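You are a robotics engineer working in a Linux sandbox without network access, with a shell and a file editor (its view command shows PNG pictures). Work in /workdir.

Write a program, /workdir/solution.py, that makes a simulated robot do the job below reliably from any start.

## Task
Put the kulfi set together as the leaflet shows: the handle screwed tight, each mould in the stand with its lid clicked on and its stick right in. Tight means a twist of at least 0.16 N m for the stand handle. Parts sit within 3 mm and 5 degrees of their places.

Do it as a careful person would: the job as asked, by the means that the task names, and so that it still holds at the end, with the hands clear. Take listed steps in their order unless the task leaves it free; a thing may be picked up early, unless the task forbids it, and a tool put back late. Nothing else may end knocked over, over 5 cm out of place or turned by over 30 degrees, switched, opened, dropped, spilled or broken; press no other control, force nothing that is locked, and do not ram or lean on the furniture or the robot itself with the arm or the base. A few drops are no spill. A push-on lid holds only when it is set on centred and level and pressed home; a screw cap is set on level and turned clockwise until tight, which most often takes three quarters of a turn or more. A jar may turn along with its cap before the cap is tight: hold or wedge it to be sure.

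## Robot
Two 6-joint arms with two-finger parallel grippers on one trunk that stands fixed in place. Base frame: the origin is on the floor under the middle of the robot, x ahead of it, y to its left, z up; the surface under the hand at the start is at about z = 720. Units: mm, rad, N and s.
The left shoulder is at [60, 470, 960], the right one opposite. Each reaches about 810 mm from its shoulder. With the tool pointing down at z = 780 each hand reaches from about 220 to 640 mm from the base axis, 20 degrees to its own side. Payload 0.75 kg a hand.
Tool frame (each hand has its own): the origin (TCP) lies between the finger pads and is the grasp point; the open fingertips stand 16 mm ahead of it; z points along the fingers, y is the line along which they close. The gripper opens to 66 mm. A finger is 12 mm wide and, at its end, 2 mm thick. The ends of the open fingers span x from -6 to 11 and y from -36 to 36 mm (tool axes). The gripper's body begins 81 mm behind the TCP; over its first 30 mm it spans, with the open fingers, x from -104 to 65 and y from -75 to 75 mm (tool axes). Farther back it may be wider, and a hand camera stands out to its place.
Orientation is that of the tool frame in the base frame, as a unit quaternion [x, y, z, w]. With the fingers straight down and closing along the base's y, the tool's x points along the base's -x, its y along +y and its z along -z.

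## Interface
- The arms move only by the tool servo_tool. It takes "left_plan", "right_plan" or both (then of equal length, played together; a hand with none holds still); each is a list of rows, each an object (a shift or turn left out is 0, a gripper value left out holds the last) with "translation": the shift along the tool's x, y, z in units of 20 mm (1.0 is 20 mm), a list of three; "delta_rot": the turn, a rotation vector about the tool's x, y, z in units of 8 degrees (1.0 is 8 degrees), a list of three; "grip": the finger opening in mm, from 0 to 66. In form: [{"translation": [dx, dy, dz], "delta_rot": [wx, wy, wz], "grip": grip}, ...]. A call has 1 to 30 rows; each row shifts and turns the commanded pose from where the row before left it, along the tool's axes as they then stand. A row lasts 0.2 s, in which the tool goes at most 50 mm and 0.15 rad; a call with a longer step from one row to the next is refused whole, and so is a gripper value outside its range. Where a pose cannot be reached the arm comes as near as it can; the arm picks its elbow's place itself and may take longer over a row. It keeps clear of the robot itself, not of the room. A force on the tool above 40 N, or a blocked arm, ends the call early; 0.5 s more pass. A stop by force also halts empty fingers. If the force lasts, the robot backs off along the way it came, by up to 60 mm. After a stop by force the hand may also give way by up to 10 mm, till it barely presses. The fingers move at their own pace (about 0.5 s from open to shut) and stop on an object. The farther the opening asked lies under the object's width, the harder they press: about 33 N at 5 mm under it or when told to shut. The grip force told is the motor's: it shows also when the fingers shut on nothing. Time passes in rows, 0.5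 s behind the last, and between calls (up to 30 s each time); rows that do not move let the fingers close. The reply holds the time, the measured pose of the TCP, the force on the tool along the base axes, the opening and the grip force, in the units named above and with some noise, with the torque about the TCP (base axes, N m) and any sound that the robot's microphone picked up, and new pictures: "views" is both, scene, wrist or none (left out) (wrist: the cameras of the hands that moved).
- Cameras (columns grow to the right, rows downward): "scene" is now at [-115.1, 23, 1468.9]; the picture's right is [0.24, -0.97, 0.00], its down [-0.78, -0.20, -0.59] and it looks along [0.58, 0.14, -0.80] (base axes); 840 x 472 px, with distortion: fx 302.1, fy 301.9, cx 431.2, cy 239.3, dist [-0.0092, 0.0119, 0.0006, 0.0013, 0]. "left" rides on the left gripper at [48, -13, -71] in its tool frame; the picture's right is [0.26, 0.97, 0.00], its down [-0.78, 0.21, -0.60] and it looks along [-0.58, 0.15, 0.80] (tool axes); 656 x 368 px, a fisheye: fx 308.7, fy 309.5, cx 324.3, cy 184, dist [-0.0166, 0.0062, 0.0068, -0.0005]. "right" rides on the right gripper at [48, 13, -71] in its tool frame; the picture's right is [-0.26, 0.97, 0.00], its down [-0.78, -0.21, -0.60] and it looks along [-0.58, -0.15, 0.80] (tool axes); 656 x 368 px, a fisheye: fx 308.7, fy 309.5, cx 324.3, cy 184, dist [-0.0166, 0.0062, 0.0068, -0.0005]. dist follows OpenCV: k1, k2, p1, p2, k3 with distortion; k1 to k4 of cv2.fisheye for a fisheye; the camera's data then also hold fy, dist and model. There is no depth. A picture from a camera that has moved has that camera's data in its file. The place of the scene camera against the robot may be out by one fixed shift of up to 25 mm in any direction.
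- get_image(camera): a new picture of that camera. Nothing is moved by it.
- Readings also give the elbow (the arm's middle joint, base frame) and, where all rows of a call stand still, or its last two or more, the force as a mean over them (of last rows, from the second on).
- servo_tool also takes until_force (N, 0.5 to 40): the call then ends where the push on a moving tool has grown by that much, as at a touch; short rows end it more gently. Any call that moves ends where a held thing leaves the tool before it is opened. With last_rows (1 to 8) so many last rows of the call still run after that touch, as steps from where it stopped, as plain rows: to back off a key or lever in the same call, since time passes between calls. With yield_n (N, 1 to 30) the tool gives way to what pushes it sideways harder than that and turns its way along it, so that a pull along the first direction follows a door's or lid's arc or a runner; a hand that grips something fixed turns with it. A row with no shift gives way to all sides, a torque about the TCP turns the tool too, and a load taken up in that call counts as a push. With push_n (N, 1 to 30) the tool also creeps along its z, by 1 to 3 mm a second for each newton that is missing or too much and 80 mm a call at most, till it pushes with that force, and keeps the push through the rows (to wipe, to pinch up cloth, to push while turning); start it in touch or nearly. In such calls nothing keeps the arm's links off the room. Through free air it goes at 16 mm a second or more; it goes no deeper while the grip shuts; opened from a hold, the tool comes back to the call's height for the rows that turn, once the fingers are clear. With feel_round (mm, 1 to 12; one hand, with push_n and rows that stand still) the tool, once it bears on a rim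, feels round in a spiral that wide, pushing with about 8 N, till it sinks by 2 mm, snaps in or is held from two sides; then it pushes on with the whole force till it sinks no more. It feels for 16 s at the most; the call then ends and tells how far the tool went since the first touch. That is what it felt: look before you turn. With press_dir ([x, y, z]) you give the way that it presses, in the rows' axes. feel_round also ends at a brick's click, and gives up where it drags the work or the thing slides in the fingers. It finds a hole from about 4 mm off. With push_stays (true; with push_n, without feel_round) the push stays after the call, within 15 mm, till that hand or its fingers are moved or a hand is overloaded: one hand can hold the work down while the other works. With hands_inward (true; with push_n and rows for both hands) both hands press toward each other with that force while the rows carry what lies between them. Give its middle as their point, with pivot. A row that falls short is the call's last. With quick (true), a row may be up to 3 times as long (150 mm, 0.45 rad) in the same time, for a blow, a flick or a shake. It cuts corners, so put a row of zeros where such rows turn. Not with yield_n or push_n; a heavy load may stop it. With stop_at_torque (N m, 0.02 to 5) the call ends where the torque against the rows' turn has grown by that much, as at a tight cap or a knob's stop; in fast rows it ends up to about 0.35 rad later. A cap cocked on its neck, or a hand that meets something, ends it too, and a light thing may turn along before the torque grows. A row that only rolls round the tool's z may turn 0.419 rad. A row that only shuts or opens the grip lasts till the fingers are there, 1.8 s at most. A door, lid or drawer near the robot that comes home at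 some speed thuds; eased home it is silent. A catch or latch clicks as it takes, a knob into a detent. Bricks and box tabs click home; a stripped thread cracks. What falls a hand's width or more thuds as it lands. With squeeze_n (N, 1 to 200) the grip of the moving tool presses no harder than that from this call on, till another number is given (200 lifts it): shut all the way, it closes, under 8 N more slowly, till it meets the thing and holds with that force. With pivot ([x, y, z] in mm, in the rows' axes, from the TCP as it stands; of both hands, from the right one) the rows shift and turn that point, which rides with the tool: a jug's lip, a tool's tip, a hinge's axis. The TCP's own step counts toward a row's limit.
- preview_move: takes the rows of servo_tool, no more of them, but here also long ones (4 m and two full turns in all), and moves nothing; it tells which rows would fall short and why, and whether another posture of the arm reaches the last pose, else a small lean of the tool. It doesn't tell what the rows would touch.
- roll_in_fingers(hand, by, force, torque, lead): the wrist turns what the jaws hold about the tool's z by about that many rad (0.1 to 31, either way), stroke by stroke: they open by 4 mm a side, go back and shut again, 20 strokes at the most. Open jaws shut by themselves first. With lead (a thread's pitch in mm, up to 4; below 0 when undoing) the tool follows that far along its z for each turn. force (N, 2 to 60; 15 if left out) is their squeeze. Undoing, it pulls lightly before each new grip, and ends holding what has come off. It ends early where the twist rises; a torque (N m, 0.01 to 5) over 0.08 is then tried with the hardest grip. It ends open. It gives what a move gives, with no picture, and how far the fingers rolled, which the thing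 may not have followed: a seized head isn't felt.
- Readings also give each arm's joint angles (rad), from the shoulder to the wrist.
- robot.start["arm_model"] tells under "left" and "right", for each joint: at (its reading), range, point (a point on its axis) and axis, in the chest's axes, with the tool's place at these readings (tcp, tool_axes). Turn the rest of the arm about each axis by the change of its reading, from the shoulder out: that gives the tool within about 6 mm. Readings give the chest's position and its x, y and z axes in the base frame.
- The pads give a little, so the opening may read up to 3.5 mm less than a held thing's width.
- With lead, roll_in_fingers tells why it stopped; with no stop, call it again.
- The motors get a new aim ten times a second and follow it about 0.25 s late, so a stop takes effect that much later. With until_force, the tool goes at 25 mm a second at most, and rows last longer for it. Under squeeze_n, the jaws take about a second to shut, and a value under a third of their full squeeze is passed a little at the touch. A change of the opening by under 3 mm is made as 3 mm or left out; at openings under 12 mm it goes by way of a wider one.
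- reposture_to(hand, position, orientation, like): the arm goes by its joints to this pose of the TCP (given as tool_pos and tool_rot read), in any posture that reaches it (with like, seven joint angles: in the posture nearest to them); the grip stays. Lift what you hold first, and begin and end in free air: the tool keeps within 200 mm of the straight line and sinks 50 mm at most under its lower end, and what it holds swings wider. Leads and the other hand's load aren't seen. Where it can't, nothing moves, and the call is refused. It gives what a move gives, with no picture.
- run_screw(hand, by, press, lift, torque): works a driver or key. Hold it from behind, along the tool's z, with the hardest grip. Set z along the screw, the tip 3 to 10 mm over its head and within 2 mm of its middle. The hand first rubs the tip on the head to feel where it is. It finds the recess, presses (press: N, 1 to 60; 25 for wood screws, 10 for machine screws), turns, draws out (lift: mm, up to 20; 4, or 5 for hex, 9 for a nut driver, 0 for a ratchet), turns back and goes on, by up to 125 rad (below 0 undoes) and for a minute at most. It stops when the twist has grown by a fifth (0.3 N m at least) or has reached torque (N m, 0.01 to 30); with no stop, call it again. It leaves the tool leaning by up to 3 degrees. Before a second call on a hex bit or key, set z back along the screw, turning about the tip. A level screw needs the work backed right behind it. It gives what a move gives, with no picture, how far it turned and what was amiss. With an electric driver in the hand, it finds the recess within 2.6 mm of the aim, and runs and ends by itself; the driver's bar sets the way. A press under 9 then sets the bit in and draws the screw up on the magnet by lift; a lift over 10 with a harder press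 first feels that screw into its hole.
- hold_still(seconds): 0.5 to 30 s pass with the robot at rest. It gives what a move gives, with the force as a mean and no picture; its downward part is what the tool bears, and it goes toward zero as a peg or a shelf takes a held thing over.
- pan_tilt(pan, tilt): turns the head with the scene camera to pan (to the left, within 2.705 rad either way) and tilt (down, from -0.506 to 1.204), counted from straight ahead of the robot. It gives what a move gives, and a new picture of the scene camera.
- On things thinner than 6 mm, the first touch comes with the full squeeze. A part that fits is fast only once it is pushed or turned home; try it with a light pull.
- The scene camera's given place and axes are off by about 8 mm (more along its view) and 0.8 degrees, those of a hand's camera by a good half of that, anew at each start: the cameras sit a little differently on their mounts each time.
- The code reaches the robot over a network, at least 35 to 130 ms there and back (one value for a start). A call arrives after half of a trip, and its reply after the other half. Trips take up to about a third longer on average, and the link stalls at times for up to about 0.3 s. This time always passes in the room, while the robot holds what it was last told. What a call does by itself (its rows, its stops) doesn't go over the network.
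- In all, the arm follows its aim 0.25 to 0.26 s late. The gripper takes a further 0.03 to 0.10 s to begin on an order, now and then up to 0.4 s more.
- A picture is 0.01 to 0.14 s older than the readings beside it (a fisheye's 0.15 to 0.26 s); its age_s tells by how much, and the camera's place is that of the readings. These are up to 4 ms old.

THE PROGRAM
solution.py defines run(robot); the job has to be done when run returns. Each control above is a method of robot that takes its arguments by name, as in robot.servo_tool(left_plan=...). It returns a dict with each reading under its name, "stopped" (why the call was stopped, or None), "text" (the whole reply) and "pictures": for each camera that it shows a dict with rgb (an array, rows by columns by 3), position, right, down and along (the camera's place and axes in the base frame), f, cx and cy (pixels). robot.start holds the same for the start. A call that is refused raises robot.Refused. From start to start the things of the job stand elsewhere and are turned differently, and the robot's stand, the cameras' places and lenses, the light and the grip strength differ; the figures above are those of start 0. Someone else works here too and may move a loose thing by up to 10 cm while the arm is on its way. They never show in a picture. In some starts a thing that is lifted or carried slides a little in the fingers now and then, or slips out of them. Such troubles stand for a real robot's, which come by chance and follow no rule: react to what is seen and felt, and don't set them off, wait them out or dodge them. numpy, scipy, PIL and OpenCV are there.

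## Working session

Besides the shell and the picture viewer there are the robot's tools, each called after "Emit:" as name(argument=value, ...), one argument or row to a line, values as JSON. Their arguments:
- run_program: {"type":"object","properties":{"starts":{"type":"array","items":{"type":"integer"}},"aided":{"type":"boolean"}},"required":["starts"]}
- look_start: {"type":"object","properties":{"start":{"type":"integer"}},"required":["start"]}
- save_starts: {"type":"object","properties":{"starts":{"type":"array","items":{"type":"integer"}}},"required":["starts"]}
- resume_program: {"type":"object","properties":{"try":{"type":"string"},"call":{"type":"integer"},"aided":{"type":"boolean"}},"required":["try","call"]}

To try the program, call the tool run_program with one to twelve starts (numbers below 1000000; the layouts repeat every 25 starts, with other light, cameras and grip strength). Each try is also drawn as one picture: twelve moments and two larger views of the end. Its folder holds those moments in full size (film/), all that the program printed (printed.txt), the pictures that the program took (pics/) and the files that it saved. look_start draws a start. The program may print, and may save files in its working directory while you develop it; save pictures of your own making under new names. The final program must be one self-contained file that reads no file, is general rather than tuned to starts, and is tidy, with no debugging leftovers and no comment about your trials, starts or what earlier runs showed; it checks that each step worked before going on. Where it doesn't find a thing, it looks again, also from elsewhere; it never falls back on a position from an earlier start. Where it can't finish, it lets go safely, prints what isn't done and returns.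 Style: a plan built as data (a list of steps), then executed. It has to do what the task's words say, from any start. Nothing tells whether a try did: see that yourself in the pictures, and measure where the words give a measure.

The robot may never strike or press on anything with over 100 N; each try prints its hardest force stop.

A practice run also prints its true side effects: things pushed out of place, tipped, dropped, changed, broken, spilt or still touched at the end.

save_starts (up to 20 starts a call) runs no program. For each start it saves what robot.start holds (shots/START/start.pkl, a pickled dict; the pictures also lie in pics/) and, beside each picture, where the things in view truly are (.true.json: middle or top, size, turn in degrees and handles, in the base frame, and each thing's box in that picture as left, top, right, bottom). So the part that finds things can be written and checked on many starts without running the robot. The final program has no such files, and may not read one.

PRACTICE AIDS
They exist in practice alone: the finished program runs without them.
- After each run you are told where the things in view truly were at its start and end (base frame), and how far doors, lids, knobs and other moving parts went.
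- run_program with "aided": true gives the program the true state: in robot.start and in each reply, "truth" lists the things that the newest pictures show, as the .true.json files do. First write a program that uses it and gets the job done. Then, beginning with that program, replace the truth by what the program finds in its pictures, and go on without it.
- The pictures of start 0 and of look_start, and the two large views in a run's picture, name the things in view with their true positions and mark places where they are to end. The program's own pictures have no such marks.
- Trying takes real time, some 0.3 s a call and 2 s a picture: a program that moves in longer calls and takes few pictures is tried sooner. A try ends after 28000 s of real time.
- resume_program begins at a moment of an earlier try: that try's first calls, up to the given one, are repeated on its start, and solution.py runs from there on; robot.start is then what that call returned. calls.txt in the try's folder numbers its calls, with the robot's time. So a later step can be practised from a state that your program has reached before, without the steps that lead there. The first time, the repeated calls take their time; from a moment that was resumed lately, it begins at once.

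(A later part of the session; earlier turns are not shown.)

```bash
cd /workdir && cat src/arm.py src/room.py src/dev.py
```

```text
from spot import *  #dev
# ---------------------------------------------------------------- moving a soft arm exactly

FRICTION = np.array([0.0045, 0.0115, 0.008, 0.004, 0.003, 0.005])
SAG = np.array([0.0, -0.004, 0.0, 0.0, 0.002, 0.0])
STIFFNESS = np.array([75.0, 195.0, 205.0, 35.0, 75.0, 10.0]) * 1000
STILL = np.array([0.0005, 0.0006, 0.0008, 0.0012, 0.0012, 0.004])
OPEN = 66.0


class Trouble(Exception):
    """A step did not go as it should."""


class NoWay(Trouble):
    """An arm cannot get to a pose; nothing has moved."""


def read_joints(reply, hand):
    """Joint angles, refined with the finer readings of the tool's and the elbow's places."""
    read = np.delete(reply[hand + "_joint angles"], 2) * MIRROR[hand]
    tool = pose(reply[hand + "_tool_pos"], Rotation.from_quat(reply[hand + "_tool_rot"]).as_matrix())
    T, points, axes = chain(hand, read)
    weight = np.repeat([10.0, 1250.0], 3)
    elbow = np.zeros((3, 6))
    elbow[:, :2] = np.cross(axes[:2], points[2] - points[0]).T
    A = np.vstack([jacobian(hand, read) * weight[:, None], 10 * elbow, 2500 * np.eye(6)])
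    b = np.r_[difference(tool, T) * weight, 10 * (reply[hand + "_elbow"] - points[2]), np.zeros(6)]
    return read + np.linalg.lstsq(A, b, rcond=None)[0]


def between(A, B, step=25.0, turn=0.1):
    """Evenly spaced poses from just after A to B."""
    d = difference(B, A)
    n = int(max(1, np.ceil(np.linalg.norm(d[:3]) / step), np.ceil(np.linalg.norm(d[3:]) / turn)))
    return [nudge(A, d * (i + 1) / n) for i in range(n)]


class Arm:
    """One arm. Each joint sticks until its aim leads it by more than its friction, so the aim gets that lead."""

    def __init__(self, robot, world, hand, on_reply):
        self.robot, self.hand, self.on_reply = robot, hand, on_reply
        self.tool = Tool(world, hand, read_joints(robot.start, hand))
        self.aim = forward(hand, self.tool.q)
        self.sag, self.friction, self.way = SAG.copy(), FRICTION.copy(), np.zeros(6)
        mount = inv(self.aim) @ Picture(robot.start["pictures"][hand]).given
        self.camera = Frame(world, self.tool, mount, np.repeat([3.8, 0.006], 3))
        self.held = None
        self.read(robot.start)

    @property
    def at(self):
        return self.tool.at

    @property
    def joints(self):
        return self.tool.true_joints(self.tool.q)

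    @property
    def twist(self):
        """The torque with which the last joint turns the tool clockwise."""
        return -self.moment @ forward(self.hand, self.tool.q)[:3, 2]

    def read(self, reply):
        self.tool.moved_to(read_joints(reply, self.hand))
        self.width = reply[self.hand + "_gripper_width"]
        self.force, self.moment = np.array(reply[self.hand + "_force"]), np.array(reply[self.hand + "_moment"])

    def send(self, aims, rest=1, grip=None, turn=0.14, **options):
        """Play tool aims as rows; returns why the arm was stopped, or None."""
        rows = []
        for target in aims:
            for T in between(self.aim, target, 45.0, turn):
                step = inv(self.aim) @ T
                step[:3, 3] = step[:3, 3].round(1)
                rows.append({"translation": (step[:3, 3] / 20).tolist(),
                             "delta_rot": (rotvec(step[:3, :3]) / np.radians(8)).tolist()})
                self.aim = pose(apply(self.aim, step[:3, 3]), rot(rotvec(T[:3, :3])))
        rows += [{"translation": [0.0, 0.0, 0.0]} for _ in range(rest)]
        if grip is not None:
            rows[0]["grip"] = float(np.clip(grip, 0, OPEN))
        for first in range(0, len(rows), 30):
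            reply = self.robot.servo_tool(**{self.hand + "_plan": rows[first:first + 30]}, **options)
            self.on_reply(reply)
            if reply["stopped"]:
                self.stay()
                return reply["stopped"]
        return None

    def stay(self):
        """Make the pose that is read the arm's aim, so that the aim is known again."""
        self.aim = forward(self.hand, self.tool.q)
        with suppress(self.robot.Refused):
            self.on_reply(self.robot.reposture_to(
                hand=self.hand, position=self.aim[:3, 3].tolist(),
                orientation=Rotation.from_matrix(self.aim[:3, :3]).as_quat().tolist(),
                like=np.insert(self.tool.q * MIRROR[self.hand], 2, 0.0).tolist()))

    def lag(self):
        """How far the aim leads each joint, counted from the middle of the friction's band."""
        return solve(self.hand, self.aim) - self.tool.q - self.sag

    def learn_friction(self, way, gain):
        """Correct the friction's band after a free move that ended with the joints going that way."""
        lag = self.lag()
        pushed = np.where(way != 0, way, np.sign(lag) * (np.abs(lag) > self.friction))
        error = gain * np.clip(np.abs(pushed) * (lag - pushed * self.friction), -0.02, 0.02)
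        widening = 0.3 * error * (pushed == -self.way)
        self.sag = np.clip(self.sag + error - widening, -0.06, 0.06)
        self.friction = np.clip(self.friction + pushed * widening, 0.4 * FRICTION, FRICTION + 0.012)
        self.way = np.where(way != 0, way, self.way)

    def track(self, joints, free=True, **options):
        """Follow true joint angles, one set a row."""
        last, way, aims = self.tool.q, np.zeros(6), []
        for q in map(self.tool.motor_joints, joints):
            moving = np.abs(q - last) > STILL
            turning = moving & (np.sign(q - last) != way)
            way = np.where(moving, np.sign(q - last), way)
            lead = self.sag + way * self.friction
            if turning[:3].any() and (not aims or np.abs(q - last).max() < 0.03):
                aims.append(forward(self.hand, last + lead))
            last = np.where(moving, q, last)
            aims.append(forward(self.hand, last + lead))
        stopped = self.send(aims, **options)
        if stopped:
            raise Trouble(stopped)
        if free and np.linalg.norm(forward(self.hand, joints[-1])[:3, 3] - self.at[:3, 3]) > 20:
            self.stay()
            raise Trouble("the %s arm fell short" % self.hand)
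        if free:
            self.learn_friction(way * moving, 0.7)

    def move(self, *targets, step=15.0, **options):
        """In straight lines through true tool poses."""
        poses = [T for A, B in zip((self.at,) + targets, targets) for T in between(A, B, step)]
        joints = [inverse(self.hand, T) for T in poses]
        if any(q is None for q in joints):
            raise NoWay("a place is out of the %s arm's reach" % self.hand)
        self.track(joints, **options)

    def creep(self, point, goal, free=True):
        """Shift the aim, without turning it, so that a point of the tool comes to goal."""
        before, lag, here = self.tool.q, self.lag(), apply(self.at, point)
        to_joints = np.linalg.inv(jacobian(self.hand, before))[:, :3]
        to_point = (carried(here - self.at[:3, 3]) @ jacobian(self.hand, self.tool.true_joints(before)))[:3]
        friction = np.maximum(self.friction, np.abs(lag))
        shift = wanted = goal - here
        for pitch in (2.0, 0.5, 0.15):
            shifts = shift + pitch * (np.indices((17, 17, 17)).reshape(3, -1).T - 8)
            lead = lag + shifts @ to_joints.T
            miss = (lead - np.clip(lead, -friction, friction)) @ to_point.T - wanted
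            cost = (miss ** 2) @ (1, 1, 0.3) + 0.003 * ((shifts - wanted) ** 2).sum(1)
            shift = shifts[np.argmin(cost)]
        stopped = self.send(between(self.aim, shifted(self.aim, shift), 5.0))
        if stopped:
            raise Trouble(stopped)
        if free:
            moved = self.tool.q - before
            self.learn_friction(np.sign(moved) * (np.abs(moved) > STILL), 0.8)

    def settle(self, point, goal, across=0.6, up=1.2, tries=5):
        for _ in range(tries):
            miss = goal - apply(self.at, point)
            print("    miss", miss.round(1))  #dev
            if np.hypot(miss[0], miss[1]) < across and abs(miss[2]) < up:
                break
            self.creep(point, goal)

    def give(self, force, point=0 * UP):
        """The lead that the joints need to bring a force to bear at a point of the tool."""
        return jacobian(self.hand, self.joints).T @ np.r_[force, np.cross(self.at[:3, :3] @ point, force)] / STIFFNESS

    def press(self, T, point, force):
        """Aim so that a point of the tool, held up at the tool pose T, pushes straight down with that force."""
        aim = forward(self.hand, self.tool.motor_joints(solve(self.hand, T)) + self.sag + self.give(-force * UP, point))
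        return self.send(between(self.aim, aim, 4.0))

    def roll(self, angle, turn=0.4, **options):
        """Turn the last joint alone."""
        count = int(np.ceil(abs(angle) / turn))
        aims = [self.aim @ pose(R=rot_z(angle * (i + 1) / count)) for i in range(count)]
        return self.send(aims, turn=turn + 0.01, **options)

    def grip(self, width, **options):
        self.send([], grip=width, **options)
from arm import *  #dev
from scipy.sparse.csgraph import dijkstra  #dev
# ---------------------------------------------------------------- things, and free ways between them

PAD_MIDDLE, PAD_END = np.array([0.5, 0.0, 4.0]), np.array([1.5, 0.0, 13.0])


class Kind:
    """What all things of one sort have in common.

    They are held with the pad point (tool axes) at grip_height, where they are grip_width wide;
    support is the share of their edges that a picture has to show.
    """

    def __init__(self, name, count, shape, looks, grip_height=0.0, grip_width=0.0, pad=PAD_MIDDLE, support=None):
        self.name, self.count, self.shape, self.looks, self.support = name, count, shape, looks, support
        self.grip_height, self.grip_width, self.pad = grip_height, grip_width, pad
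        rings = [np.array([x, y, z]) + r * spokes(int(4 + 0.7 * r)) for x, y, r0, z0, r1, z1, _ in shape.cones
                 for r, z in np.linspace((r0, z0), (r1, z1), int(2 + (z1 - z0) / 12))]
        points = np.vstack([shape.edges[:, :3]] + rings)
        self.cloud = points[np.unique(np.round(points / 5), axis=0, return_index=True)[1]]
        self.radius, self.height = np.hypot(points[:, 0], points[:, 1]).max(), points[:, 2].max()


STAND = Kind("stand", 1, stand_shape(), STAND_LOOKS, 62.0, 6.0, PAD_END, 0.55)
HANDLE = Kind("handle", 1, handle_shape(), HANDLE_LOOKS, 117.0, 27.4, PAD_MIDDLE, 0.42)
MOULD = Kind("mould", 4, mould_shape(), MOULD_LOOKS, 82.0, 42.0, PAD_MIDDLE, 0.4)
LID = Kind("lid", 4, lid_shape(), LID_LOOKS, 20.5, 16.8, PAD_END, 0.42)
STICK = Kind("stick", 4, stick_shape(), STICK_LOOKS, 100.0, 12.8, PAD_MIDDLE, 0.48)
BLOCK = Kind("stick block", 1, block_shape(), BLOCK_LOOKS, 30.0)
LEAFLET = Kind("leaflet", 1, leaflet_shape(), LEAFLET_LOOKS)
KINDS = (STAND, HANDLE, MOULD, LID, STICK, BLOCK, LEAFLET)


class Thing:
    """A thing that has yet to be found, or is at the place of its frame."""

    def __init__(self, world, kind):
        self.kind, self.frame = kind, Frame(world, world.table, np.eye(4), FIXED)
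        self.found, self.seen = False, False

    @property
    def at(self):
        return self.frame.at

    def rides_on(self, frame):
        above = self.frame
        while above is not None and above is not frame:
            above = getattr(above, "parent", None)
        return above is frame


FINGER = finger_solids(0.0).hulls[:2]
BODY = gripper_body()
BODY_CORNERS = np.vstack([box(*spans) for spans in GRIPPER_BOXES])
BODY_EDGES = np.vstack([box(*[np.linspace(*span, 9) if i == k else span for i, span in enumerate(spans)])
                        for spans in GRIPPER_BOXES for k in range(3)])
PLATFORM_FRONT, PLATFORM_TOP = 180.0, 838.0


def platform_gap(points):
    """The distance to the platform that the arms stand on."""
    return np.maximum(points[:, 0] - PLATFORM_FRONT, points[:, 2] - PLATFORM_TOP).min()


def arm_cloud(hand, q, width):
    """Balls (centre and radius) that cover an arm with room to spare."""
    T, joints, _ = chain(hand, q)
    fingers = [(0, side * (width / 2 + out), z) for side in (1, -1) for out, z in ((0, 10), (8, -15), (16, -45))]
    hand_points = apply(T, np.vstack([BODY_CORNERS, fingers]))
    links = np.vstack([np.linspace(joints[2], joints[3], 8), np.linspace(joints[3], apply(T, (0, 0, -110)), 3)])
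    return np.vstack([np.insert(hand_points, 3, 35.0, axis=1), np.insert(links, 3, 75.0, axis=1)])


class Space:
    """What an arm has to keep clear of: a floor, some things and further balls."""

    def __init__(self, things, balls=(), floor=TABLE_Z):
        self.floor = floor
        self.balls = np.vstack([np.insert(apply(t.at, t.kind.cloud), 3, 0.0, axis=1) for t in things]
                               + list(balls) + [np.zeros((1, 4))])

    def clearance(self, arm, q, width, load=None):
        """The least distance to the arm, its fingers at that opening and a load (kind, pose in the tool)."""
        T, joints, _ = chain(arm.hand, q)
        body = apply(T, BODY_EDGES)
        off, forearm = self.balls[:, :3] - joints[2], unit(joints[3] - joints[2])
        off -= np.outer(np.clip(off @ forearm, 0, FOREARM), forearm)
        gaps = [(np.linalg.norm(off, axis=1) - self.balls[:, 3]).min() - 40,
                body[:, 2].min() - self.floor, apply(T, (2, 0, 17))[2] - self.floor + 6]
        if platform_gap(body) < 50:
            gaps += [platform_gap(body) + 8, platform_gap(apply(forward(arm.hand, arm.tool.motor_joints(q)), BODY_EDGES))]
        points = (self.balls[:, :3] - T[:3, 3]) @ T[:3, :3]
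        near = np.linalg.norm(points - (0, 0, -60), axis=1) - self.balls[:, 3] < 220
        if near.any():
            points, radii = points[near], self.balls[near, 3]
            folded = np.column_stack([points[:, 0], np.abs(points[:, 1]) - width / 2, points[:, 2]])
            for hulls, at in ((BODY.hulls, points), (FINGER, folded)):
                gaps += [((at @ planes[:, :3].T + planes[:, 3]).max(1) - radii).min() for planes in hulls]
            if load:
                x, y, z = apply(inv(load[1]), points).T
                gaps.append((np.max([np.hypot(x, y) - load[0].radius, -z, z - load[0].height], axis=0) - radii).min())
        if load:
            carried_points = apply(T @ load[1], load[0].cloud)
            gaps += [carried_points[:, 2].min() - self.floor, platform_gap(carried_points)]
        return min(gaps)

    def least(self, arm, poses, width, load=None, enough=0.0):
        """The least clearance over tool poses; -inf if one is out of reach."""
        joints = [inverse(arm.hand, T, EASY_REACH) for T in poses]
        gap = np.inf if all(q is not None for q in joints) else -np.inf
        for q in joints:
            if gap > enough:
                gap = min(gap, self.clearance(arm, q, width, load))
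        return gap


JOINT_TRAVEL = np.array([550.0, 550.0, 400.0, 200.0, 250.0, 200.0])


def joint_steps(a, b, length):
    return np.linspace(a, b, 2 + int(np.linalg.norm((b - a) * JOINT_TRAVEL) / length))[1:]


def route(space, arm, start, goal, width, load):
    """Corners of a short way in joint space that keeps its distance from everything."""
    def clearance(q):
        return space.clearance(arm, q, width, load)

    def clear(q):
        slack = [gap - 1 + 0.15 * np.linalg.norm((q - end) * JOINT_TRAVEL) for end, gap in ends]
        return clearance(q) >= min(18.0, *slack)

    ends = [(q, clearance(q)) for q in (start, goal)]
    detours = [shifted(forward(arm.hand, q), up * UP + rot_z(q[0]) @ (-back, aside, 0)) for q in (start, goal)
               for up in (0, 45, 100, 170) for back in (0, 50, 130, 220) for aside in (0, -90, 90)]
    nodes = [start, goal] + [q for q in (inverse(arm.hand, T, EASY_REACH) for T in detours) if q is not None]
    spots = np.array(nodes) * JOINT_TRAVEL
    cost, checked = np.linalg.norm(spots[:, None] - spots, axis=2) + 30, set()
    for i in range(2, len(nodes)):
        if not clear(nodes[i]):
            cost[i] = cost[:, i] = 0
    while True:
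        lengths, before = dijkstra(cost, indices=1, return_predecessors=True)
        if not np.isfinite(lengths[0]):
            raise NoWay("the %s arm finds no free way" % arm.hand)
        way = [0]
        while way[-1] != 1:
            way.append(before[way[-1]])
        for i, j in zip(way, way[1:]):
            if (i, j) not in checked and not all(map(clear, joint_steps(nodes[i], nodes[j], 12.0))):
                cost[i, j] = cost[j, i] = 0
                break
            checked.add((i, j))
        else:
            return [nodes[i] for i in way]
import pickle,time
np.set_printoptions(precision=2,suppress=True,linewidth=170)
TRUE_KINDS={'kulfi stand':STAND,'kulfi mould':MOULD,'kulfi stick':STICK,'mould lid':LID,'stand handle':HANDLE}
class Counted:
    def __init__(s,r,n=0): s.r=r; s.n=n; s.start=r.start; s.Refused=r.Refused; s.truth=r.start.get('truth'); s.t=0
    def __getattr__(s,k):
        if k.startswith('__') or k=='r': raise AttributeError(k)
        f=getattr(s.r,k)
        def g(**a):
            s.n+=1; r=f(**a); s.t=r.get('time',s.t)
            if r.get('pictures'): s.truth=r.get('truth'); s.pic=list(r['pictures'].values())[0]
            return r
        return g
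    def __getstate__(s): return dict(n=s.n)
def _names(): return {id(v):k for k,v in globals().items() if (isinstance(v,type) and v.__module__==Counted.__module__) or isinstance(v,Kind)}
def checkpoint(L,name):
    N=_names()
    class P(pickle.Pickler):
        def persistent_id(s,o): return N.get(id(o))
    P(open('%s_%d.ck'%(name,L.robot.n),'wb')).dump(L); print('  CHECKPOINT',name,'call',L.robot.n,'t',L.robot.t)
def restore(robot,path):
    class U(pickle.Unpickler):
        def persistent_load(s,k): return globals()[k]
    L=U(open(path,'rb')).load(); L.robot.__init__(robot,L.robot.n); return L
DEV={}
def dev_read(s,r):
    x={k:v for k,v in r.items() if not k.startswith(('left','right','chest','head')) and k not in('stopped','text','time','truth','pictures')}
    if x: print('  EXTRA',s.robot.n,x)
def dev_picture(s,P,arm):
    DEV['im']=cv2.resize(P.rgb[...,::-1],None,fx=2,fy=2,interpolation=cv2.INTER_CUBIC); DEV['out']=[]
def dev_fit(s,P,t,f,good):
    DEV['out'].append((t,good,'%s%s n%d s%.2f x%.0f'%(t.kind.name,'' if good else '!!',f.count,f.support,f.surprise)))
    uv=P.project(apply(f.T,f.line.points))
    for p,g in zip(uv,f.share.sum(1)>0.4): cv2.circle(DEV['im'],tuple(np.round(((p+0.5)*2-0.5)*16).astype(int)),10,((0,255,0) if good else (0,255,255)) if g else (0,0,255),-1,cv2.LINE_AA,4)
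def dev_looked(s,arm,wanted):
    h=arm.hand if arm else 'scene'
    cv2.imwrite('o%04d_%s.jpg'%(s.robot.n,h),DEV['im'],[1,80])
    print('  look',s.robot.n,h,'; '.join(x for t,g,x in DEV['out'] if t in wanted or t.kind is STAND),'|',' '.join(x.replace(' ',',') for t,g,x in DEV['out'] if t not in wanted and t.kind is not STAND and not g))
def true(s,t):
    c=apply(t.at,t.kind.height/2*UP); L=[x for x in s.robot.truth or [] if TRUE_KINDS.get(x['name']) is t.kind]
    if not L: return None
    x=min(L,key=lambda x:np.linalg.norm(np.array(x['centre'])-c)); return 'TRUE',x['centre'],x['yaw'],x['tilt'],x['foot_top_z'],'est',c.round(1).tolist(),round(float(np.degrees(np.arccos(min(1,t.at[2,2])))),1)
def state(s,A,tag):
    print(tag,'t',s.robot.t,'tcp',A.at[:3,3],'F',A.force,'M',A.moment,'w',A.width,'lag',(A.lag()*1e3).round(0))
for f in (dev_read,dev_picture,dev_fit,dev_looked,true,state): setattr(Bench,f.__name__,f)
import builtins,sys,io
_LOG=open('log.txt','w')
def print(*a,**k):
    builtins.print(*a,file=_LOG,**k); _LOG.flush()
_run=run
def run(robot):
    try: _run(robot)
    finally:
        L=open('log.txt').read().split('\n')
        builtins.print('\n'.join([l[:130] for l in L if l.startswith(('TROUBLE','Not done','The kulfi','NO SNAP'))][:7]))
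```

Emit:
run_program(
  starts=[25,32,39],
  aided=true,
)

```text
start 25: the program ran to its end; ended at 557 s after 287 calls; force stops 0; side effects: none; picture: runs/022_start25/film.png
truly, at the start (base frame, mm): kulfi stand middle [466.0, 189.0, 754.0], turned -113.0 degrees; kulfi mould middle [270.0, 291.0, 765.0], turned 1.0 degrees; kulfi stick middle [603.0, 35.0, 785.0], turned -121.0 degrees; kulfi mould middle [276.0, 373.0, 765.0], turned 137.0 degrees; kulfi stick middle [578.0, -8.0, 785.0], turned -121.0 degrees; kulfi mould middle [392.0, 331.0, 765.0], turned -141.0 degrees; kulfi stick middle [552.0, -51.0, 785.0], turned -121.0 degrees; kulfi mould middle [349.0, 504.0, 765.0], turned 122.0 degrees; kulfi stick middle [525.0, -92.0, 785.0], turned -121.0 degrees; mould lid middle [269.0, 37.0, 731.0], turned -55.0 degrees; mould lid middle [286.0, -73.0, 731.0], turned -88.0 degrees; mould lid middle [400.0, 4.0, 731.0], turned -97.0 degrees; mould lid middle [412.0, -134.0, 731.0], turned -80.0 degrees; stand handle middle [540.0, 377.0, 785.0], turned -69.0 degrees; stick block middle [565.0, -28.0, 740.0], turned -121.0 degrees
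truly, at the end (base frame, mm): kulfi stand middle [463.0, 191.0, 754.0], turned 112.0 degrees; kulfi mould middle [408.0, 214.0, 773.0], turned -160.0 degrees; kulfi stick middle [603.0, 35.0, 785.0], turned -121.0 degrees; kulfi mould middle [439.0, 136.0, 773.0], turned -9.0 degrees; kulfi stick middle [578.0, -8.0, 785.0], turned -121.0 degrees; kulfi mould middle [518.0, 168.0, 773.0], turned 8.0 degrees; kulfi stick middle [552.0, -51.0, 785.0], turned -121.0 degrees; kulfi mould middle [486.0, 246.0, 773.0], turned -178.0 degrees; kulfi stick middle [525.0, -92.0, 785.0], turned -121.0 degrees; mould lid middle [269.0, 37.0, 731.0], turned -55.0 degrees; mould lid middle [286.0, -73.0, 731.0], turned -88.0 degrees; mould lid middle [400.0, 4.0, 731.0], turned -97.0 degrees; mould lid middle [412.0, -134.0, 731.0], turned -80.0 degrees; stand handle middle [463.0, 191.0, 839.0], turned 141.0 degrees; stick block middle [565.0, -28.0, 740.0], turned -121.0 degrees; leaflet middle [800.0, 110.0, 853.0], turned -87.0 degrees
TROUBLE 40 t 79.8 set the handle on the stand: the stand is not where it was
TROUBLE 134 t 259.9 put mould 1 in the stand: the stand is not where it was
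TROUBLE 145 t 297.3 put mould 1 in the stand: the stand is not where it was
TROUBLE 156 t 334.6 put mould 1 in the stand: the stand is not where it was
TROUBLE 225 t 443.1 put mould 2 in the stand: the mould does not sit in its place
TROUBLE 287 t 556.9 put mould 4 in the stand: no hand can get at a mould
TROUBLE 287 t 556.9 put mould 4 in the stand: no hand can get at a mould

start 32: the program ran to its end; ended at 962 s after 585 calls; force stops 0; side effects: none; picture: runs/022_start32/film.png
truly, at the start (base frame, mm): kulfi stand middle [457.0, -30.0, 754.0], turned -77.0 degrees; kulfi mould middle [414.0, 156.0, 765.0], turned 72.0 degrees; kulfi stick middle [604.0, -166.0, 785.0], turned -98.0 degrees; kulfi mould middle [344.0, 168.0, 765.0], turned -15.0 degrees; kulfi stick middle [597.0, -215.0, 785.0], turned -98.0 degrees; kulfi mould middle [582.0, 155.0, 765.0], turned 43.0 degrees; kulfi stick middle [590.0, -265.0, 785.0], turned -98.0 degrees; kulfi mould middle [393.0, 283.0, 765.0], turned -150.0 degrees; kulfi stick middle [582.0, -313.0, 785.0], turned -98.0 degrees; mould lid middle [341.0, -164.0, 731.0], turned -73.0 degrees; mould lid middle [343.0, -276.0, 731.0], turned -79.0 degrees; mould lid middle [435.0, -213.0, 731.0], turned -92.0 degrees; mould lid middle [500.0, -301.0, 731.0], turned -80.0 degrees; stand handle middle [590.0, 32.0, 785.0], turned -78.0 degrees; stick block middle [593.0, -239.0, 740.0], turned -98.0 degrees
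truly, at the end (base frame, mm): kulfi stand middle [345.0, -43.0, 754.0], turned 119.0 degrees; kulfi mould middle [328.0, -100.0, 773.0], turned -155.0 degrees; kulfi stick middle [288.0, -28.0, 811.0], turned -105.0 degrees; kulfi mould middle [288.0, -27.0, 773.0], turned 23.0 degrees; kulfi stick middle [328.0, -100.0, 811.0], turned -57.0 degrees; kulfi mould middle [402.0, -59.0, 773.0], turned -161.0 degrees; kulfi stick middle [402.0, -59.0, 811.0], turned 63.0 degrees; kulfi mould middle [362.0, 14.0, 773.0], turned 93.0 degrees; kulfi stick middle [363.0, 15.0, 811.0], turned 86.0 degrees; mould lid middle [362.0, 14.0, 818.0], turned 125.0 degrees; mould lid middle [402.0, -59.0, 818.0], turned 53.0 degrees; mould lid middle [328.0, -100.0, 818.0], turned -93.0 degrees; mould lid middle [288.0, -27.0, 818.0], turned -116.0 degrees; stand handle middle [345.0, -43.0, 839.0], turned 140.0 degrees
TROUBLE 333 t 568.9 click lid 2 on: the lid does not go in
The kulfi set is put together.

start 39: the program ran to its end; ended at 728 s after 287 calls; force stops 0; side effects: none; picture: runs/022_start39/film.png
truly, at the start (base frame, mm): kulfi stand middle [459.0, 73.0, 754.0], turned 154.0 degrees; kulfi mould middle [314.0, 286.0, 765.0], turned 68.0 degrees; kulfi stick middle [506.0, -83.0, 785.0], turned -83.0 degrees; kulfi mould middle [343.0, 402.0, 765.0], turned 143.0 degrees; kulfi stick middle [512.0, -133.0, 785.0], turned -83.0 degrees; kulfi mould middle [306.0, 172.0, 765.0], turned -99.0 degrees; kulfi stick middle [518.0, -182.0, 785.0], turned -83.0 degrees; kulfi mould middle [472.0, 292.0, 765.0], turned 54.0 degrees; kulfi stick middle [522.0, -231.0, 785.0], turned -83.0 degrees; mould lid middle [303.0, -56.0, 731.0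], turned -64.0 degrees; mould lid middle [260.0, -153.0, 731.0], turned -77.0 degrees; mould lid middle [423.0, -78.0, 731.0], turned -108.0 degrees; mould lid middle [366.0, -176.0, 731.0], turned -84.0 degrees; stand handle middle [557.0, 250.0, 785.0], turned -114.0 degrees; stick block middle [515.0, -156.0, 740.0], turned -83.0 degrees; leaflet middle [716.0, 43.0, 853.0], turned -97.0 degrees
truly, at the end (base frame, mm): kulfi stand middle [459.0, 73.0, 754.0], turned 154.0 degrees; kulfi mould middle [314.0, 286.0, 765.0], turned 68.0 degrees; kulfi stick middle [506.0, -83.0, 785.0], turned -83.0 degrees; kulfi mould middle [343.0, 402.0, 765.0], turned 143.0 degrees; kulfi stick middle [512.0, -133.0, 785.0], turned -83.0 degrees; kulfi mould middle [306.0, 172.0, 765.0], turned -99.0 degrees; kulfi stick middle [518.0, -182.0, 785.0], turned -83.0 degrees; kulfi mould middle [472.0, 292.0, 765.0], turned 54.0 degrees; kulfi stick middle [522.0, -231.0, 785.0], turned -83.0 degrees; mould lid middle [303.0, -56.0, 731.0], turned -64.0 degrees; mould lid middle [260.0, -153.0, 731.0], turned -77.0 degrees; mould lid middle [423.0, -78.0, 731.0], turned -108.0 degrees; mould lid middle [366.0, -176.0, 731.0], turned -84.0 degrees; stand handle middle [557.0, 250.0, 785.0], turned -114.0 degrees; stick block middle [515.0, -156.0, 740.0], turned -83.0 degrees; leaflet middle [716.0, 43.0, 853.0], turned -97.0 degrees
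TROUBLE 134 t 338.1 find the parts: a stand cannot be found
TROUBLE 253 t 641.3 find the parts: a stand cannot be found
TROUBLE 277 t 703.8 find the parts: the left arm fell short
TROUBLE 283 t 721.8 find the parts: the left arm fell short
TROUBLE 285 t 724.5 find the parts: the left arm fell short
TROUBLE 287 t 727.4 find the parts: the left arm fell short
Not done: find the parts; have the stand within reach; set the handle on the stand; screw the handle tight; put mould 1 in the sta
```

```bash
cd /workdir && head -60 runs/022_start39/log.txt | cut -c1-220
```

```text
  CHECKPOINT s00 call 0 t 0
  CHECKPOINT s01 call 2 t 1.7
  spot stand 0.91 ('TRUE', [459.0, 73.0, 754.0], 154.0, 0, [720.0, 788.0], 'est', [484.3, 81.7, 754.0], 0.0)
  spot handle 0.90 ('TRUE', [557.0, 250.0, 785.0], -114.0, 0, [720.0, 849.0], 'est', [584.0, 262.0, 784.4], 0.0)
  spot mould 1.00 ('TRUE', [314.0, 286.0, 765.0], 68.0, 0, [720.0, 810.0], 'est', [336.0, 298.0, 764.8], 0.0)
  spot mould 1.00 ('TRUE', [306.0, 172.0, 765.0], -99.0, 0, [720.0, 810.0], 'est', [327.3, 182.7, 764.8], 0.0)
  spot mould 0.93 ('TRUE', [472.0, 292.0, 765.0], 54.0, 0, [720.0, 810.0], 'est', [498.0, 305.0, 764.8], 0.0)
  spot mould 0.81 ('TRUE', [343.0, 402.0, 765.0], 143.0, 0, [720.0, 810.0], 'est', [366.0, 418.0, 764.8], 0.0)
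  spot lid 1.00 ('TRUE', [303.0, -56.0, 731.0], -64.0, 0, [720.0, 742.0], 'est', [322.0, -46.0, 731.1], 0.0)
  spot lid 0.95 ('TRUE', [366.0, -176.0, 731.0], -84.0, 0, [720.0, 742.0], 'est', [386.0, -168.0, 731.1], 0.0)
  spot lid 0.87 ('TRUE', [260.0, -153.0, 731.0], -77.0, 0, [720.0, 742.0], 'est', [279.0, -144.0, 731.1], 0.0)
  spot lid 0.83 ('TRUE', [423.0, -78.0, 731.0], -108.0, 0, [720.0, 742.0], 'est', [446.0, -70.0, 731.1], 0.0)
  spot stick 1.00 ('TRUE', [518.0, -182.0, 785.0], -83.0, 2, [728.0, 842.0], 'est', [544.7, -177.3, 785.0], 0.0)
  spot stick 1.00 ('TRUE', [522.0, -231.0, 785.0], -83.0, 2, [728.0, 842.0], 'est', [546.0, -225.3, 785.0], 0.0)
  spot stick 0.99 ('TRUE', [512.0, -133.0, 785.0], -83.0, 2, [728.0, 842.0], 'est', [536.7, -125.3, 785.0], 0.0)
  spot stick 0.94 ('TRUE', [506.0, -83.0, 785.0], -83.0, 2, [728.0, 842.0], 'est', [530.0, -76.0, 785.0], 0.0)
  spot stick block 0.65 None
  spot leaflet 1.00 None
  look 9 left stand!! n826 s0.55 x5; stand!! n825 s0.55 x5; stand!! n861 s0.19 x5 | 
  look 11 left stand!! n853 s0.52 x4; stand!! n852 s0.52 x3; stand!! n852 s0.52 x2 | 
  spot stand 0.46 ('TRUE', [459.0, 73.0, 754.0], 154.0, 0, [720.0, 788.0], 'est', [516.7, 65.3, 754.9], 0.0)
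  look 13 left stand!! n836 s0.18 x0; stand!! n832 s0.19 x1; stand!! n794 s0.23 x12 | mould!!,n124,s0.39,x4
  look 15 left stand!! n824 s0.24 x1; stand!! n824 s0.25 x2; stand!! n823 s0.43 x20 | mould!!,n111,s0.38,x3
  spot stand 0.40 ('TRUE', [459.0, 73.0, 754.0], 154.0, 0, [720.0, 788.0], 'est', [502.0, 108.0, 755.7], 0.0)
  look 17 left stand!! n832 s0.19 x3; stand!! n838 s0.19 x2; stand!! n842 s0.19 x5 | 
  look 19 left stand!! n817 s0.22 x3; stand!! n822 s0.22 x1; stand!! n799 s0.27 x5 | mould!!,n64,s0.42,x8
  spot stand 0.29 ('TRUE', [459.0, 73.0, 754.0], 154.0, 0, [720.0, 788.0], 'est', [454.8, 98.4, 755.4], 0.0)
  look 21 left stand!! n871 s0.16 x2; stand!! n870 s0.15 x1; stand!! n774 s0.53 x13 | mould!!,n124,s0.40,x7
  look 23 left stand!! n837 s0.18 x2; stand!! n834 s0.19 x3; stand!! n843 s0.48 x11 | mould!!,n124,s0.39,x1
  look 25 right lid n141 s0.84 x1 | 
  spot stand 0.36 ('TRUE', [459.0, 73.0, 754.0], 154.0, 0, [720.0, 788.0], 'est', [714.0, -338.4, 755.4], 0.0)
  look 34 right stand!! n781 s0.12 x4; stand!! n746 s0.11 x2; stand!! n738 s0.12 x8 | 
  look 36 right stand!! n731 s0.11 x2; stand!! n682 s0.12 x5; stand!! n723 s0.11 x2 | 
  spot stand 0.32 ('TRUE', [459.0, 73.0, 754.0], 154.0, 0, [720.0, 788.0], 'est', [698.7, -300.7, 755.4], 0.0)
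  look 38 right stand!! n795 s0.15 x3; stand!! n788 s0.15 x3; stand!! n759 s0.15 x3 | 
  look 40 right stand!! n858 s0.12 x1; stand!! n861 s0.12 x1; stand!! n859 s0.11 x1 | 
  spot stand 0.29 ('TRUE', [459.0, 73.0, 754.0], 154.0, 0, [720.0, 788.0], 'est', [721.0, -375.0, 755.4], 0.0)
  look 42 right stand!! n761 s0.11 x1; stand!! n711 s0.10 x2; stand!! n751 s0.11 x3 | 
  look 44 right stand!! n807 s0.18 x3; stand!! n795 s0.18 x2; stand!! n792 s0.19 x5 | 
  spot stand 0.23 ('TRUE', [459.0, 73.0, 754.0], 154.0, 0, [720.0, 788.0], 'est', [678.0, 68.0, 755.5], 0.0)
  look 46 left stand!! n843 s0.15 x2; stand!! n821 s0.16 x4; stand!! n828 s0.17 x2 | 
  look 47 left stand!! n839 s0.16 x2; stand!! n822 s0.16 x4; stand!! n828 s0.17 x3 | 
  spot stand 0.21 ('TRUE', [459.0, 73.0, 754.0], 154.0, 0, [720.0, 788.0], 'est', [998.0, -200.0, 755.5], 0.0)
  look 51 right stand!! n824 s0.09 x2; stand!! n816 s0.10 x2; stand!! n815 s0.10 x1 | 
  look 52 right stand!! n825 s0.09 x2; stand!! n818 s0.10 x1; stand!! n817 s0.10 x0 | 
  spot stand 0.73 ('TRUE', [459.0, 73.0, 754.0], 154.0, 0, [720.0, 788.0], 'est', [462.0, 68.6, 755.5], 0.0)
  look 56 left stand!! n733 s0.50 x6; stand!! n732 s0.50 x4; stand!! n731 s0.50 x2 | 
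  look 58 left stand!! n675 s0.54 x12; stand!! n676 s0.53 x10; stand!! n675 s0.54 x9 | 
  spot stand 0.34 ('TRUE', [459.0, 73.0, 754.0], 154.0, 0, [720.0, 788.0], 'est', [492.0, 52.0, 755.0], 0.0)
  look 60 left stand!! n790 s0.17 x1; stand!! n806 s0.18 x3; stand!! n811 s0.24 x7 | mould!!,n121,s0.38,x2
  look 62 left stand!! n793 s0.16 x1; stand!! n760 s0.17 x2; stand!! n802 s0.23 x4 | mould!!,n52,s0.39,x1
  spot stand 0.31 ('TRUE', [459.0, 73.0, 754.0], 154.0, 0, [720.0, 788.0], 'est', [450.0, 34.0, 754.8], 0.0)
  look 64 left stand!! n812 s0.24 x4; stand!! n825 s0.24 x2; stand!! n760 s0.49 x10 | mould!!,n87,s0.33,x5
  look 66 left stand!! n784 s0.14 x2; stand!! n801 s0.14 x1; stand!! n695 s0.55 x15 | 
  spot stand 0.28 ('TRUE', [459.0, 73.0, 754.0], 154.0, 0, [720.0, 788.0], 'est', [476.0, 98.0, 755.1], 0.0)
  look 68 left stand!! n795 s0.19 x2; stand!! n793 s0.20 x1; stand!! n804 s0.30 x12 | 
  look 70 left stand!! n795 s0.22 x3; stand!! n802 s0.22 x2; stand!! n791 s0.27 x6 | mould!!,n85,s0.37,x1
  spot stand 0.25 ('TRUE', [459.0, 73.0, 754.0], 154.0, 0, [720.0, 788.0], 'est', [732.0, 56.0, 755.6], 0.0)
  look 74 left stand!! n848 s0.18 x2; stand!! n854 s0.18 x3; stand!! n854 s0.17 x1 | 
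  look 76 left stand!! n850 s0.18 x5; stand!! n850 s0.18 x2; stand!! n854 s0.18 x2 | 
```

```bash
cd /workdir && grep -v "^    " runs/022_start25/log.txt | cut -c1-200 | head -120
```

```text
  CHECKPOINT s00 call 0 t 0
  CHECKPOINT s01 call 2 t 1.6
  spot stand 0.94 ('TRUE', [466.0, 189.0, 754.0], -113.0, 0, [720.0, 788.0], 'est', [487.3, 188.0, 754.0], 0.0)
  spot handle 0.91 ('TRUE', [540.0, 377.0, 785.0], -69.0, 0, [720.0, 849.0], 'est', [557.3, 379.3, 784.4], 0.0)
  spot mould 1.00 ('TRUE', [392.0, 331.0, 765.0], -141.0, 0, [720.0, 810.0], 'est', [410.0, 331.0, 764.8], 0.0)
  spot mould 1.00 ('TRUE', [349.0, 504.0, 765.0], 122.0, 0, [720.0, 810.0], 'est', [364.0, 506.0, 764.8], 0.0)
  spot mould 1.00 ('TRUE', [270.0, 291.0, 765.0], 1.0, 0, [720.0, 810.0], 'est', [287.3, 289.3, 764.8], 0.0)
  spot mould 0.98 ('TRUE', [276.0, 373.0, 765.0], 137.0, 0, [720.0, 810.0], 'est', [292.0, 372.0, 764.8], 0.0)
  spot lid 1.00 ('TRUE', [286.0, -73.0, 731.0], -88.0, 0, [720.0, 742.0], 'est', [306.0, -80.0, 731.1], 0.0)
  spot lid 1.00 ('TRUE', [269.0, 37.0, 731.0], -55.0, 0, [720.0, 742.0], 'est', [288.0, 30.0, 731.1], 0.0)
  spot lid 0.93 ('TRUE', [400.0, 4.0, 731.0], -97.0, 0, [720.0, 742.0], 'est', [422.0, 0.0, 731.1], 0.0)
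  spot lid 0.86 ('TRUE', [412.0, -134.0, 731.0], -80.0, 0, [720.0, 742.0], 'est', [434.0, -140.0, 731.1], 0.0)
  spot stick 0.97 ('TRUE', [525.0, -92.0, 785.0], -121.0, 2, [728.0, 842.0], 'est', [554.0, -96.0, 785.0], 0.0)
  spot stick 0.94 ('TRUE', [603.0, 35.0, 785.0], -121.0, 2, [728.0, 842.0], 'est', [628.0, 32.0, 785.0], 0.0)
  spot stick 0.93 ('TRUE', [552.0, -51.0, 785.0], -121.0, 2, [728.0, 842.0], 'est', [580.0, -56.0, 785.0], 0.0)
  spot stick 0.93 ('TRUE', [578.0, -8.0, 785.0], -121.0, 2, [728.0, 842.0], 'est', [604.0, -12.0, 785.0], 0.0)
  spot stick block 0.64 None
  spot leaflet 0.94 None
  look 9 left stand n859 s0.67 x3 | 
  look 10 left stand n859 s0.67 x4 | 
  look 12 left stand n824 s0.67 x5 | 
  look 14 left stand n832 s0.69 x7 | 
  look 16 right stand n844 s0.56 x8 | 
  look 18 right stand!! n848 s0.54 x5; stand!! n853 s0.54 x2; stand!! n848 s0.54 x1 | 
  look 20 right stand!! n833 s0.54 x5; stand!! n832 s0.55 x2; stand!! n833 s0.56 x1 | 
  look 22 right stand n843 s0.59 x2 | 
  look 24 left mould n122 s0.88 x5 | 
  CHECKPOINT s02 call 24 t 52.6
  CHECKPOINT s03 call 24 t 52.6
CHOOSE handle left lean 12 pick 0.0 put 0.0
  look 27 left stand n189 s0.76 x2; handle n117 s0.66 x11 | 
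  look 29 left stand n175 s0.76 x5; handle n129 s0.59 x10 | 
  look 31 left stand n152 s0.72 x1; handle n128 s0.58 x7 | 
  look 35 left stand n171 s0.75 x3; handle n123 s0.57 x1 | 
  look 38 left stand n397 s0.72 x2; handle n123 s0.65 x0 | 
  look 40 right stand!! n824 s0.55 x1; stand!! n827 s0.56 x1; stand!! n826 s0.55 x1; handle n96 s0.59 x6 | 
TROUBLE 40 t 79.8 set the handle on the stand: the stand is not where it was
  spot stand 0.95 ('TRUE', [466.0, 189.0, 754.0], -113.0, 0, [720.0, 788.0], 'est', [468.3, 196.5, 755.4], 0.0)
  look 46 right stand n808 s0.59 x1 | mould!!,n62,s0.37,x3
  look 48 left stand n403 s0.71 x2; handle n123 s0.58 x2 | 
  look 49 right stand n808 s0.59 x1; handle n101 s0.70 x14 | mould!!,n62,s0.37,x1
  look 52 right stand n779 s0.59 x1; handle n100 s0.69 x4 | mould!!,n62,s0.37,x1
  look 59 right stand n745 s0.60 x1; handle n121 s0.67 x3 | mould!!,n62,s0.37,x1
   ('TRUE', [466.0, 189.0, 844.0], -90.0, 0, [779.0, 908.0], 'est', [466.1, 196.2, 845.1], 0.3)
FITTED handle None [ 0.31 -0.34  0.49] [-0.  0.] t 114.9
  CHECKPOINT s04 call 59 t 114.9
  look 63 right stand n792 s0.56 x2; handle n122 s0.69 x2 | 
  foot [ 0.31 -0.45 59.03] twist 0.00 ('TRUE', [466.0, 189.0, 844.0], -90.0, 0, [779.0, 908.0], 'est', [466.6, 196.7, 845.0], 0.6) ('TRUE', [466.0, 189.0, 754.0], -113.0, 0, [720.0, 788.0], 'est', [46
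rolled False t 142.1 tcp [465.94 197.09 900.68] F [-4.1  1.9  4.8] M [-0.01 -0.15  0.13] w 26.8 lag [ 1. 20.  9.  1.  3.  3.]
  look 71 right stand n793 s0.56 x0; handle n96 s0.59 x3 | 
  foot [ 0.05 -0.08 58.31] twist 0.00 ('TRUE', [465.0, 189.0, 843.0], -45.0, 0, [778.0, 907.0], 'est', [466.0, 196.3, 844.1], 0.0) ('TRUE', [465.0, 189.0, 754.0], -113.0, 0, [720.0, 788.0], 'est', [46
rolled False t 158.6 tcp [466.31 196.86 900.74] F [-4.5  2.6  6.3] M [ 0.22 -0.08  0.08] w 26.2 lag [-0. 18. 14. -2. -3.  7.]
  look 80 right stand n791 s0.56 x0; handle n96 s0.56 x6 | 
  foot [ 0.08 -0.06 57.21] twist 0.00 ('TRUE', [465.0, 189.0, 841.0], 1.0, 0, [777.0, 906.0], 'est', [465.8, 197.0, 842.8], 0.5) ('TRUE', [465.0, 189.0, 754.0], -113.0, 0, [720.0, 788.0], 'est', [466.
rolled False t 176.3 tcp [464.5  197.37 896.83] F [-1.2  0.9  4. ] M [ 0.31 -0.08  0.1 ] w 26.8 lag [ 3. 15. 10. -3.  1.  4.]
  look 88 right stand n790 s0.56 x0; handle n96 s0.59 x4 | 
  foot [ 0.04 -0.08 56.02] twist 0.00 ('TRUE', [465.0, 189.0, 840.0], 46.0, 0, [776.0, 905.0], 'est', [465.7, 196.6, 841.5], 0.1) ('TRUE', [465.0, 189.0, 754.0], -113.0, 0, [720.0, 788.0], 'est', [465
rolled False t 195.8 tcp [464.83 196.94 895.06] F [-0.2 -0.1  4.1] M [ 0.36 -0.15  0.09] w 26.2 lag [ 2. 14. 11. -3.  0. -5.]
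  look 96 right stand n788 s0.57 x0; handle n95 s0.56 x3 | 
  foot [ 0.03 -0.06 54.8 ] twist 0.00 ('TRUE', [465.0, 189.0, 839.0], 90.0, 0, [775.0, 904.0], 'est', [465.5, 196.8, 840.2], 0.2) ('TRUE', [465.0, 189.0, 754.0], -114.0, 0, [720.0, 788.0], 'est', [465
  EXTRA 100 {'stopped in row 11 (left hand)': 'the torque grew by the amount asked; the commanded pose is now the measured one'}
rolled True t 211.6 tcp [463.69 197.77 895.52] F [-1.   0.5  6.9] M [ 0.01  0.09 -0.04] w 26.8 lag [ 1. 21. 14.  3. -3.  6.]
  look 105 right stand n786 s0.57 x0; handle n92 s0.56 x1 | 
  foot [ 0.01 -0.04 54.49] twist 0.00 ('TRUE', [465.0, 189.0, 839.0], -78.0, 0, [774.0, 903.0], 'est', [465.7, 196.7, 839.8], 0.2) ('TRUE', [465.0, 189.0, 754.0], -114.0, 0, [720.0, 788.0], 'est', [46
TWIST running 0.09 [0.22 0.23 0.24 0.26 0.34]
rolled False t 228.9 tcp [464.7  196.05 895.69] F [ 2.9 -2.8 14.6] M [0.04 0.03 0.43] w 26.2 lag [ 1. 33. 20.  5. -1. 16.]
  look 118 right stand n788 s0.56 x0; handle n88 s0.49 x3 | 
  foot [ 0.07 -0.01 54.28] twist 0.26 ('TRUE', [465.0, 189.0, 839.0], -85.0, 0, [774.0, 903.0], 'est', [465.7, 197.2, 839.6], 0.4) ('TRUE', [465.0, 189.0, 754.0], -114.0, 0, [720.0, 788.0], 'est', [46
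  CHECKPOINT s05 call 119 t 235.2
CHOOSE mould left lean 24 pick 0.8 put 0.3
  look 122 left stand n402 s0.77 x4; mould n113 s0.86 x9 | 
  look 124 left stand n362 s0.74 x10; mould n118 s0.79 x6 | 
  look 126 left stand n314 s0.72 x4; mould n121 s0.72 x9 | 
  look 130 left stand n353 s0.77 x4; mould n114 s0.71 x3 | 
  look 132 left stand n388 s0.70 x3; mould n117 s0.58 x0 | 
  look 134 right stand!! n636 s0.53 x5; stand!! n645 s0.54 x1; stand!! n636 s0.54 x1; mould n61 s0.43 x4 | 
TROUBLE 134 t 259.9 put mould 1 in the stand: the stand is not where it was
  spot stand 0.96 ('TRUE', [465.0, 189.0, 754.0], -114.0, 0, [720.0, 788.0], 'est', [466.6, 196.6, 754.5], 0.1)
  look 140 right stand n746 s0.58 x0 | 
  look 143 left stand n380 s0.71 x4; mould n117 s0.58 x0 | 
  look 145 right stand!! n621 s0.55 x3; stand!! n621 s0.55 x1; stand!! n621 s0.55 x1; mould!! n67 s0.39 x4; mould!! n66 s0.43 x3; mould!! n105 s0.25 x11 | 
TROUBLE 145 t 297.3 put mould 1 in the stand: the stand is not where it was
  spot stand 0.95 ('TRUE', [465.0, 189.0, 754.0], -114.0, 0, [720.0, 788.0], 'est', [466.6, 196.6, 754.5], 0.1)
  look 151 right stand n745 s0.58 x0 | 
  look 154 left stand n389 s0.69 x3; mould!! n116 s0.55 x45; mould n116 s0.54 x2 | 
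  look 156 right stand!! n608 s0.54 x2; stand!! n608 s0.54 x0; stand!! n608 s0.54 x0; mould!! n61 s0.37 x3; mould!! n67 s0.39 x0; mould!! n106 s0.31 x10 | 
TROUBLE 156 t 334.6 put mould 1 in the stand: the stand is not where it was
  spot stand 0.95 ('TRUE', [465.0, 189.0, 754.0], -114.0, 0, [720.0, 788.0], 'est', [467.1, 197.1, 754.5], 0.1)
  look 162 right stand n745 s0.59 x0 | 
  look 164 left stand n340 s0.71 x4; mould n115 s0.59 x0 | stick!!,n59,s0.92,x47
  look 165 right stand n751 s0.57 x3; mould n52 s0.57 x8 | 
  look 168 right stand n728 s0.58 x2; mould n76 s0.44 x3 | 
  look 178 right stand n690 s0.58 x1; mould n112 s0.46 x2 | 
   ('TRUE', [443.0, 244.0, 773.0], 142.0, 0, [728.0, 818.0], 'est', [442.4, 251.5, 773.3], 0.3)
FITTED mould 1 [ 0.3  -0.31 -0.19] [-0.  0.] t 374.1
  CHECKPOINT s06 call 178 t 374.1
CHOOSE mould left lean 24 pick 1.0 put 0.3
STAND [465.39 196.37] [ 0.    0.   -2.36] 10.0 []
  look 181 left stand n410 s0.68 x2; handle n110 s0.62 x2 | 
  look 183 left stand n363 s0.68 x4; handle n116 s0.61 x7 | 
  look 185 left stand n415 s0.67 x5; handle n116 s0.58 x4 | 
lifted t 391.3 tcp [466.14 196.73 907.51] F [-10.2   6.6  -7.9] M [-0.18 -0.15  0.12] w 26.4 lag [ 5.  8. -6. -1.  1.  6.]
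carried t 397.3 tcp [466.06 198.45 902.42] F [ 9.7 -7.8 -9.8] M [-0.14 -0.12  0.06] w 26.4 lag [  3. -15.   7.  -3.  -1.   6.]
down t 400.0 tcp [463.17 196.55 897.29] F [-12.9   7.9   2.4] M [-0.07 -0.28  0.06] w 26.4 lag [  9.  18. -12.  -3.   2.   9.]
  look 195 left stand n386 s0.70 x5 | 
   ('TRUE', [463.0, 191.0, 754.0], 112.0, 0, [720.0, 788.0], 'est', [462.5, 199.0, 754.3], 0.1)
CHOOSE mould left lean 24 pick 1.0 put 0.4
  look 198 left mould n115 s0.89 x9 | 
  look 200 left mould n119 s0.81 x3 | 
  look 202 left mould n123 s0.74 x6 | 
  look 205 left mould n112 s0.75 x1 | 
  look 207 left stand n284 s0.70 x5; mould n114 s0.61 x0 | stick!!,n54,s0.93,x42 stick!!,n66,s0.91,x44
  look 209 right stand n631 s0.64 x14; mould n32 s0.51 x2 | 
  look 212 right stand n617 s0.64 x11; mould n40 s0.43 x7 | 
  look 225 right stand n587 s0.64 x6; mould!! n81 s0.39 x1; mould n85 s0.44 x10 | 
   ('TRUE', [486.0, 246.0, 773.0], -178.0, 0, [728.0, 818.0], 'est', [479.4, 247.3, 775.5], 1.4)
FITTED mould 2 [8.84 5.75 2.2 ] [-0.02 -0.02] t 443.1
TROUBLE 225 t 443.1 put mould 2 in the stand: the mould does not sit in its place
CHOOSE mould left lean 24 pick 1.0 put 0.5
CHOOSE mould left lean 24 pick 1.0 put 0.5
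```

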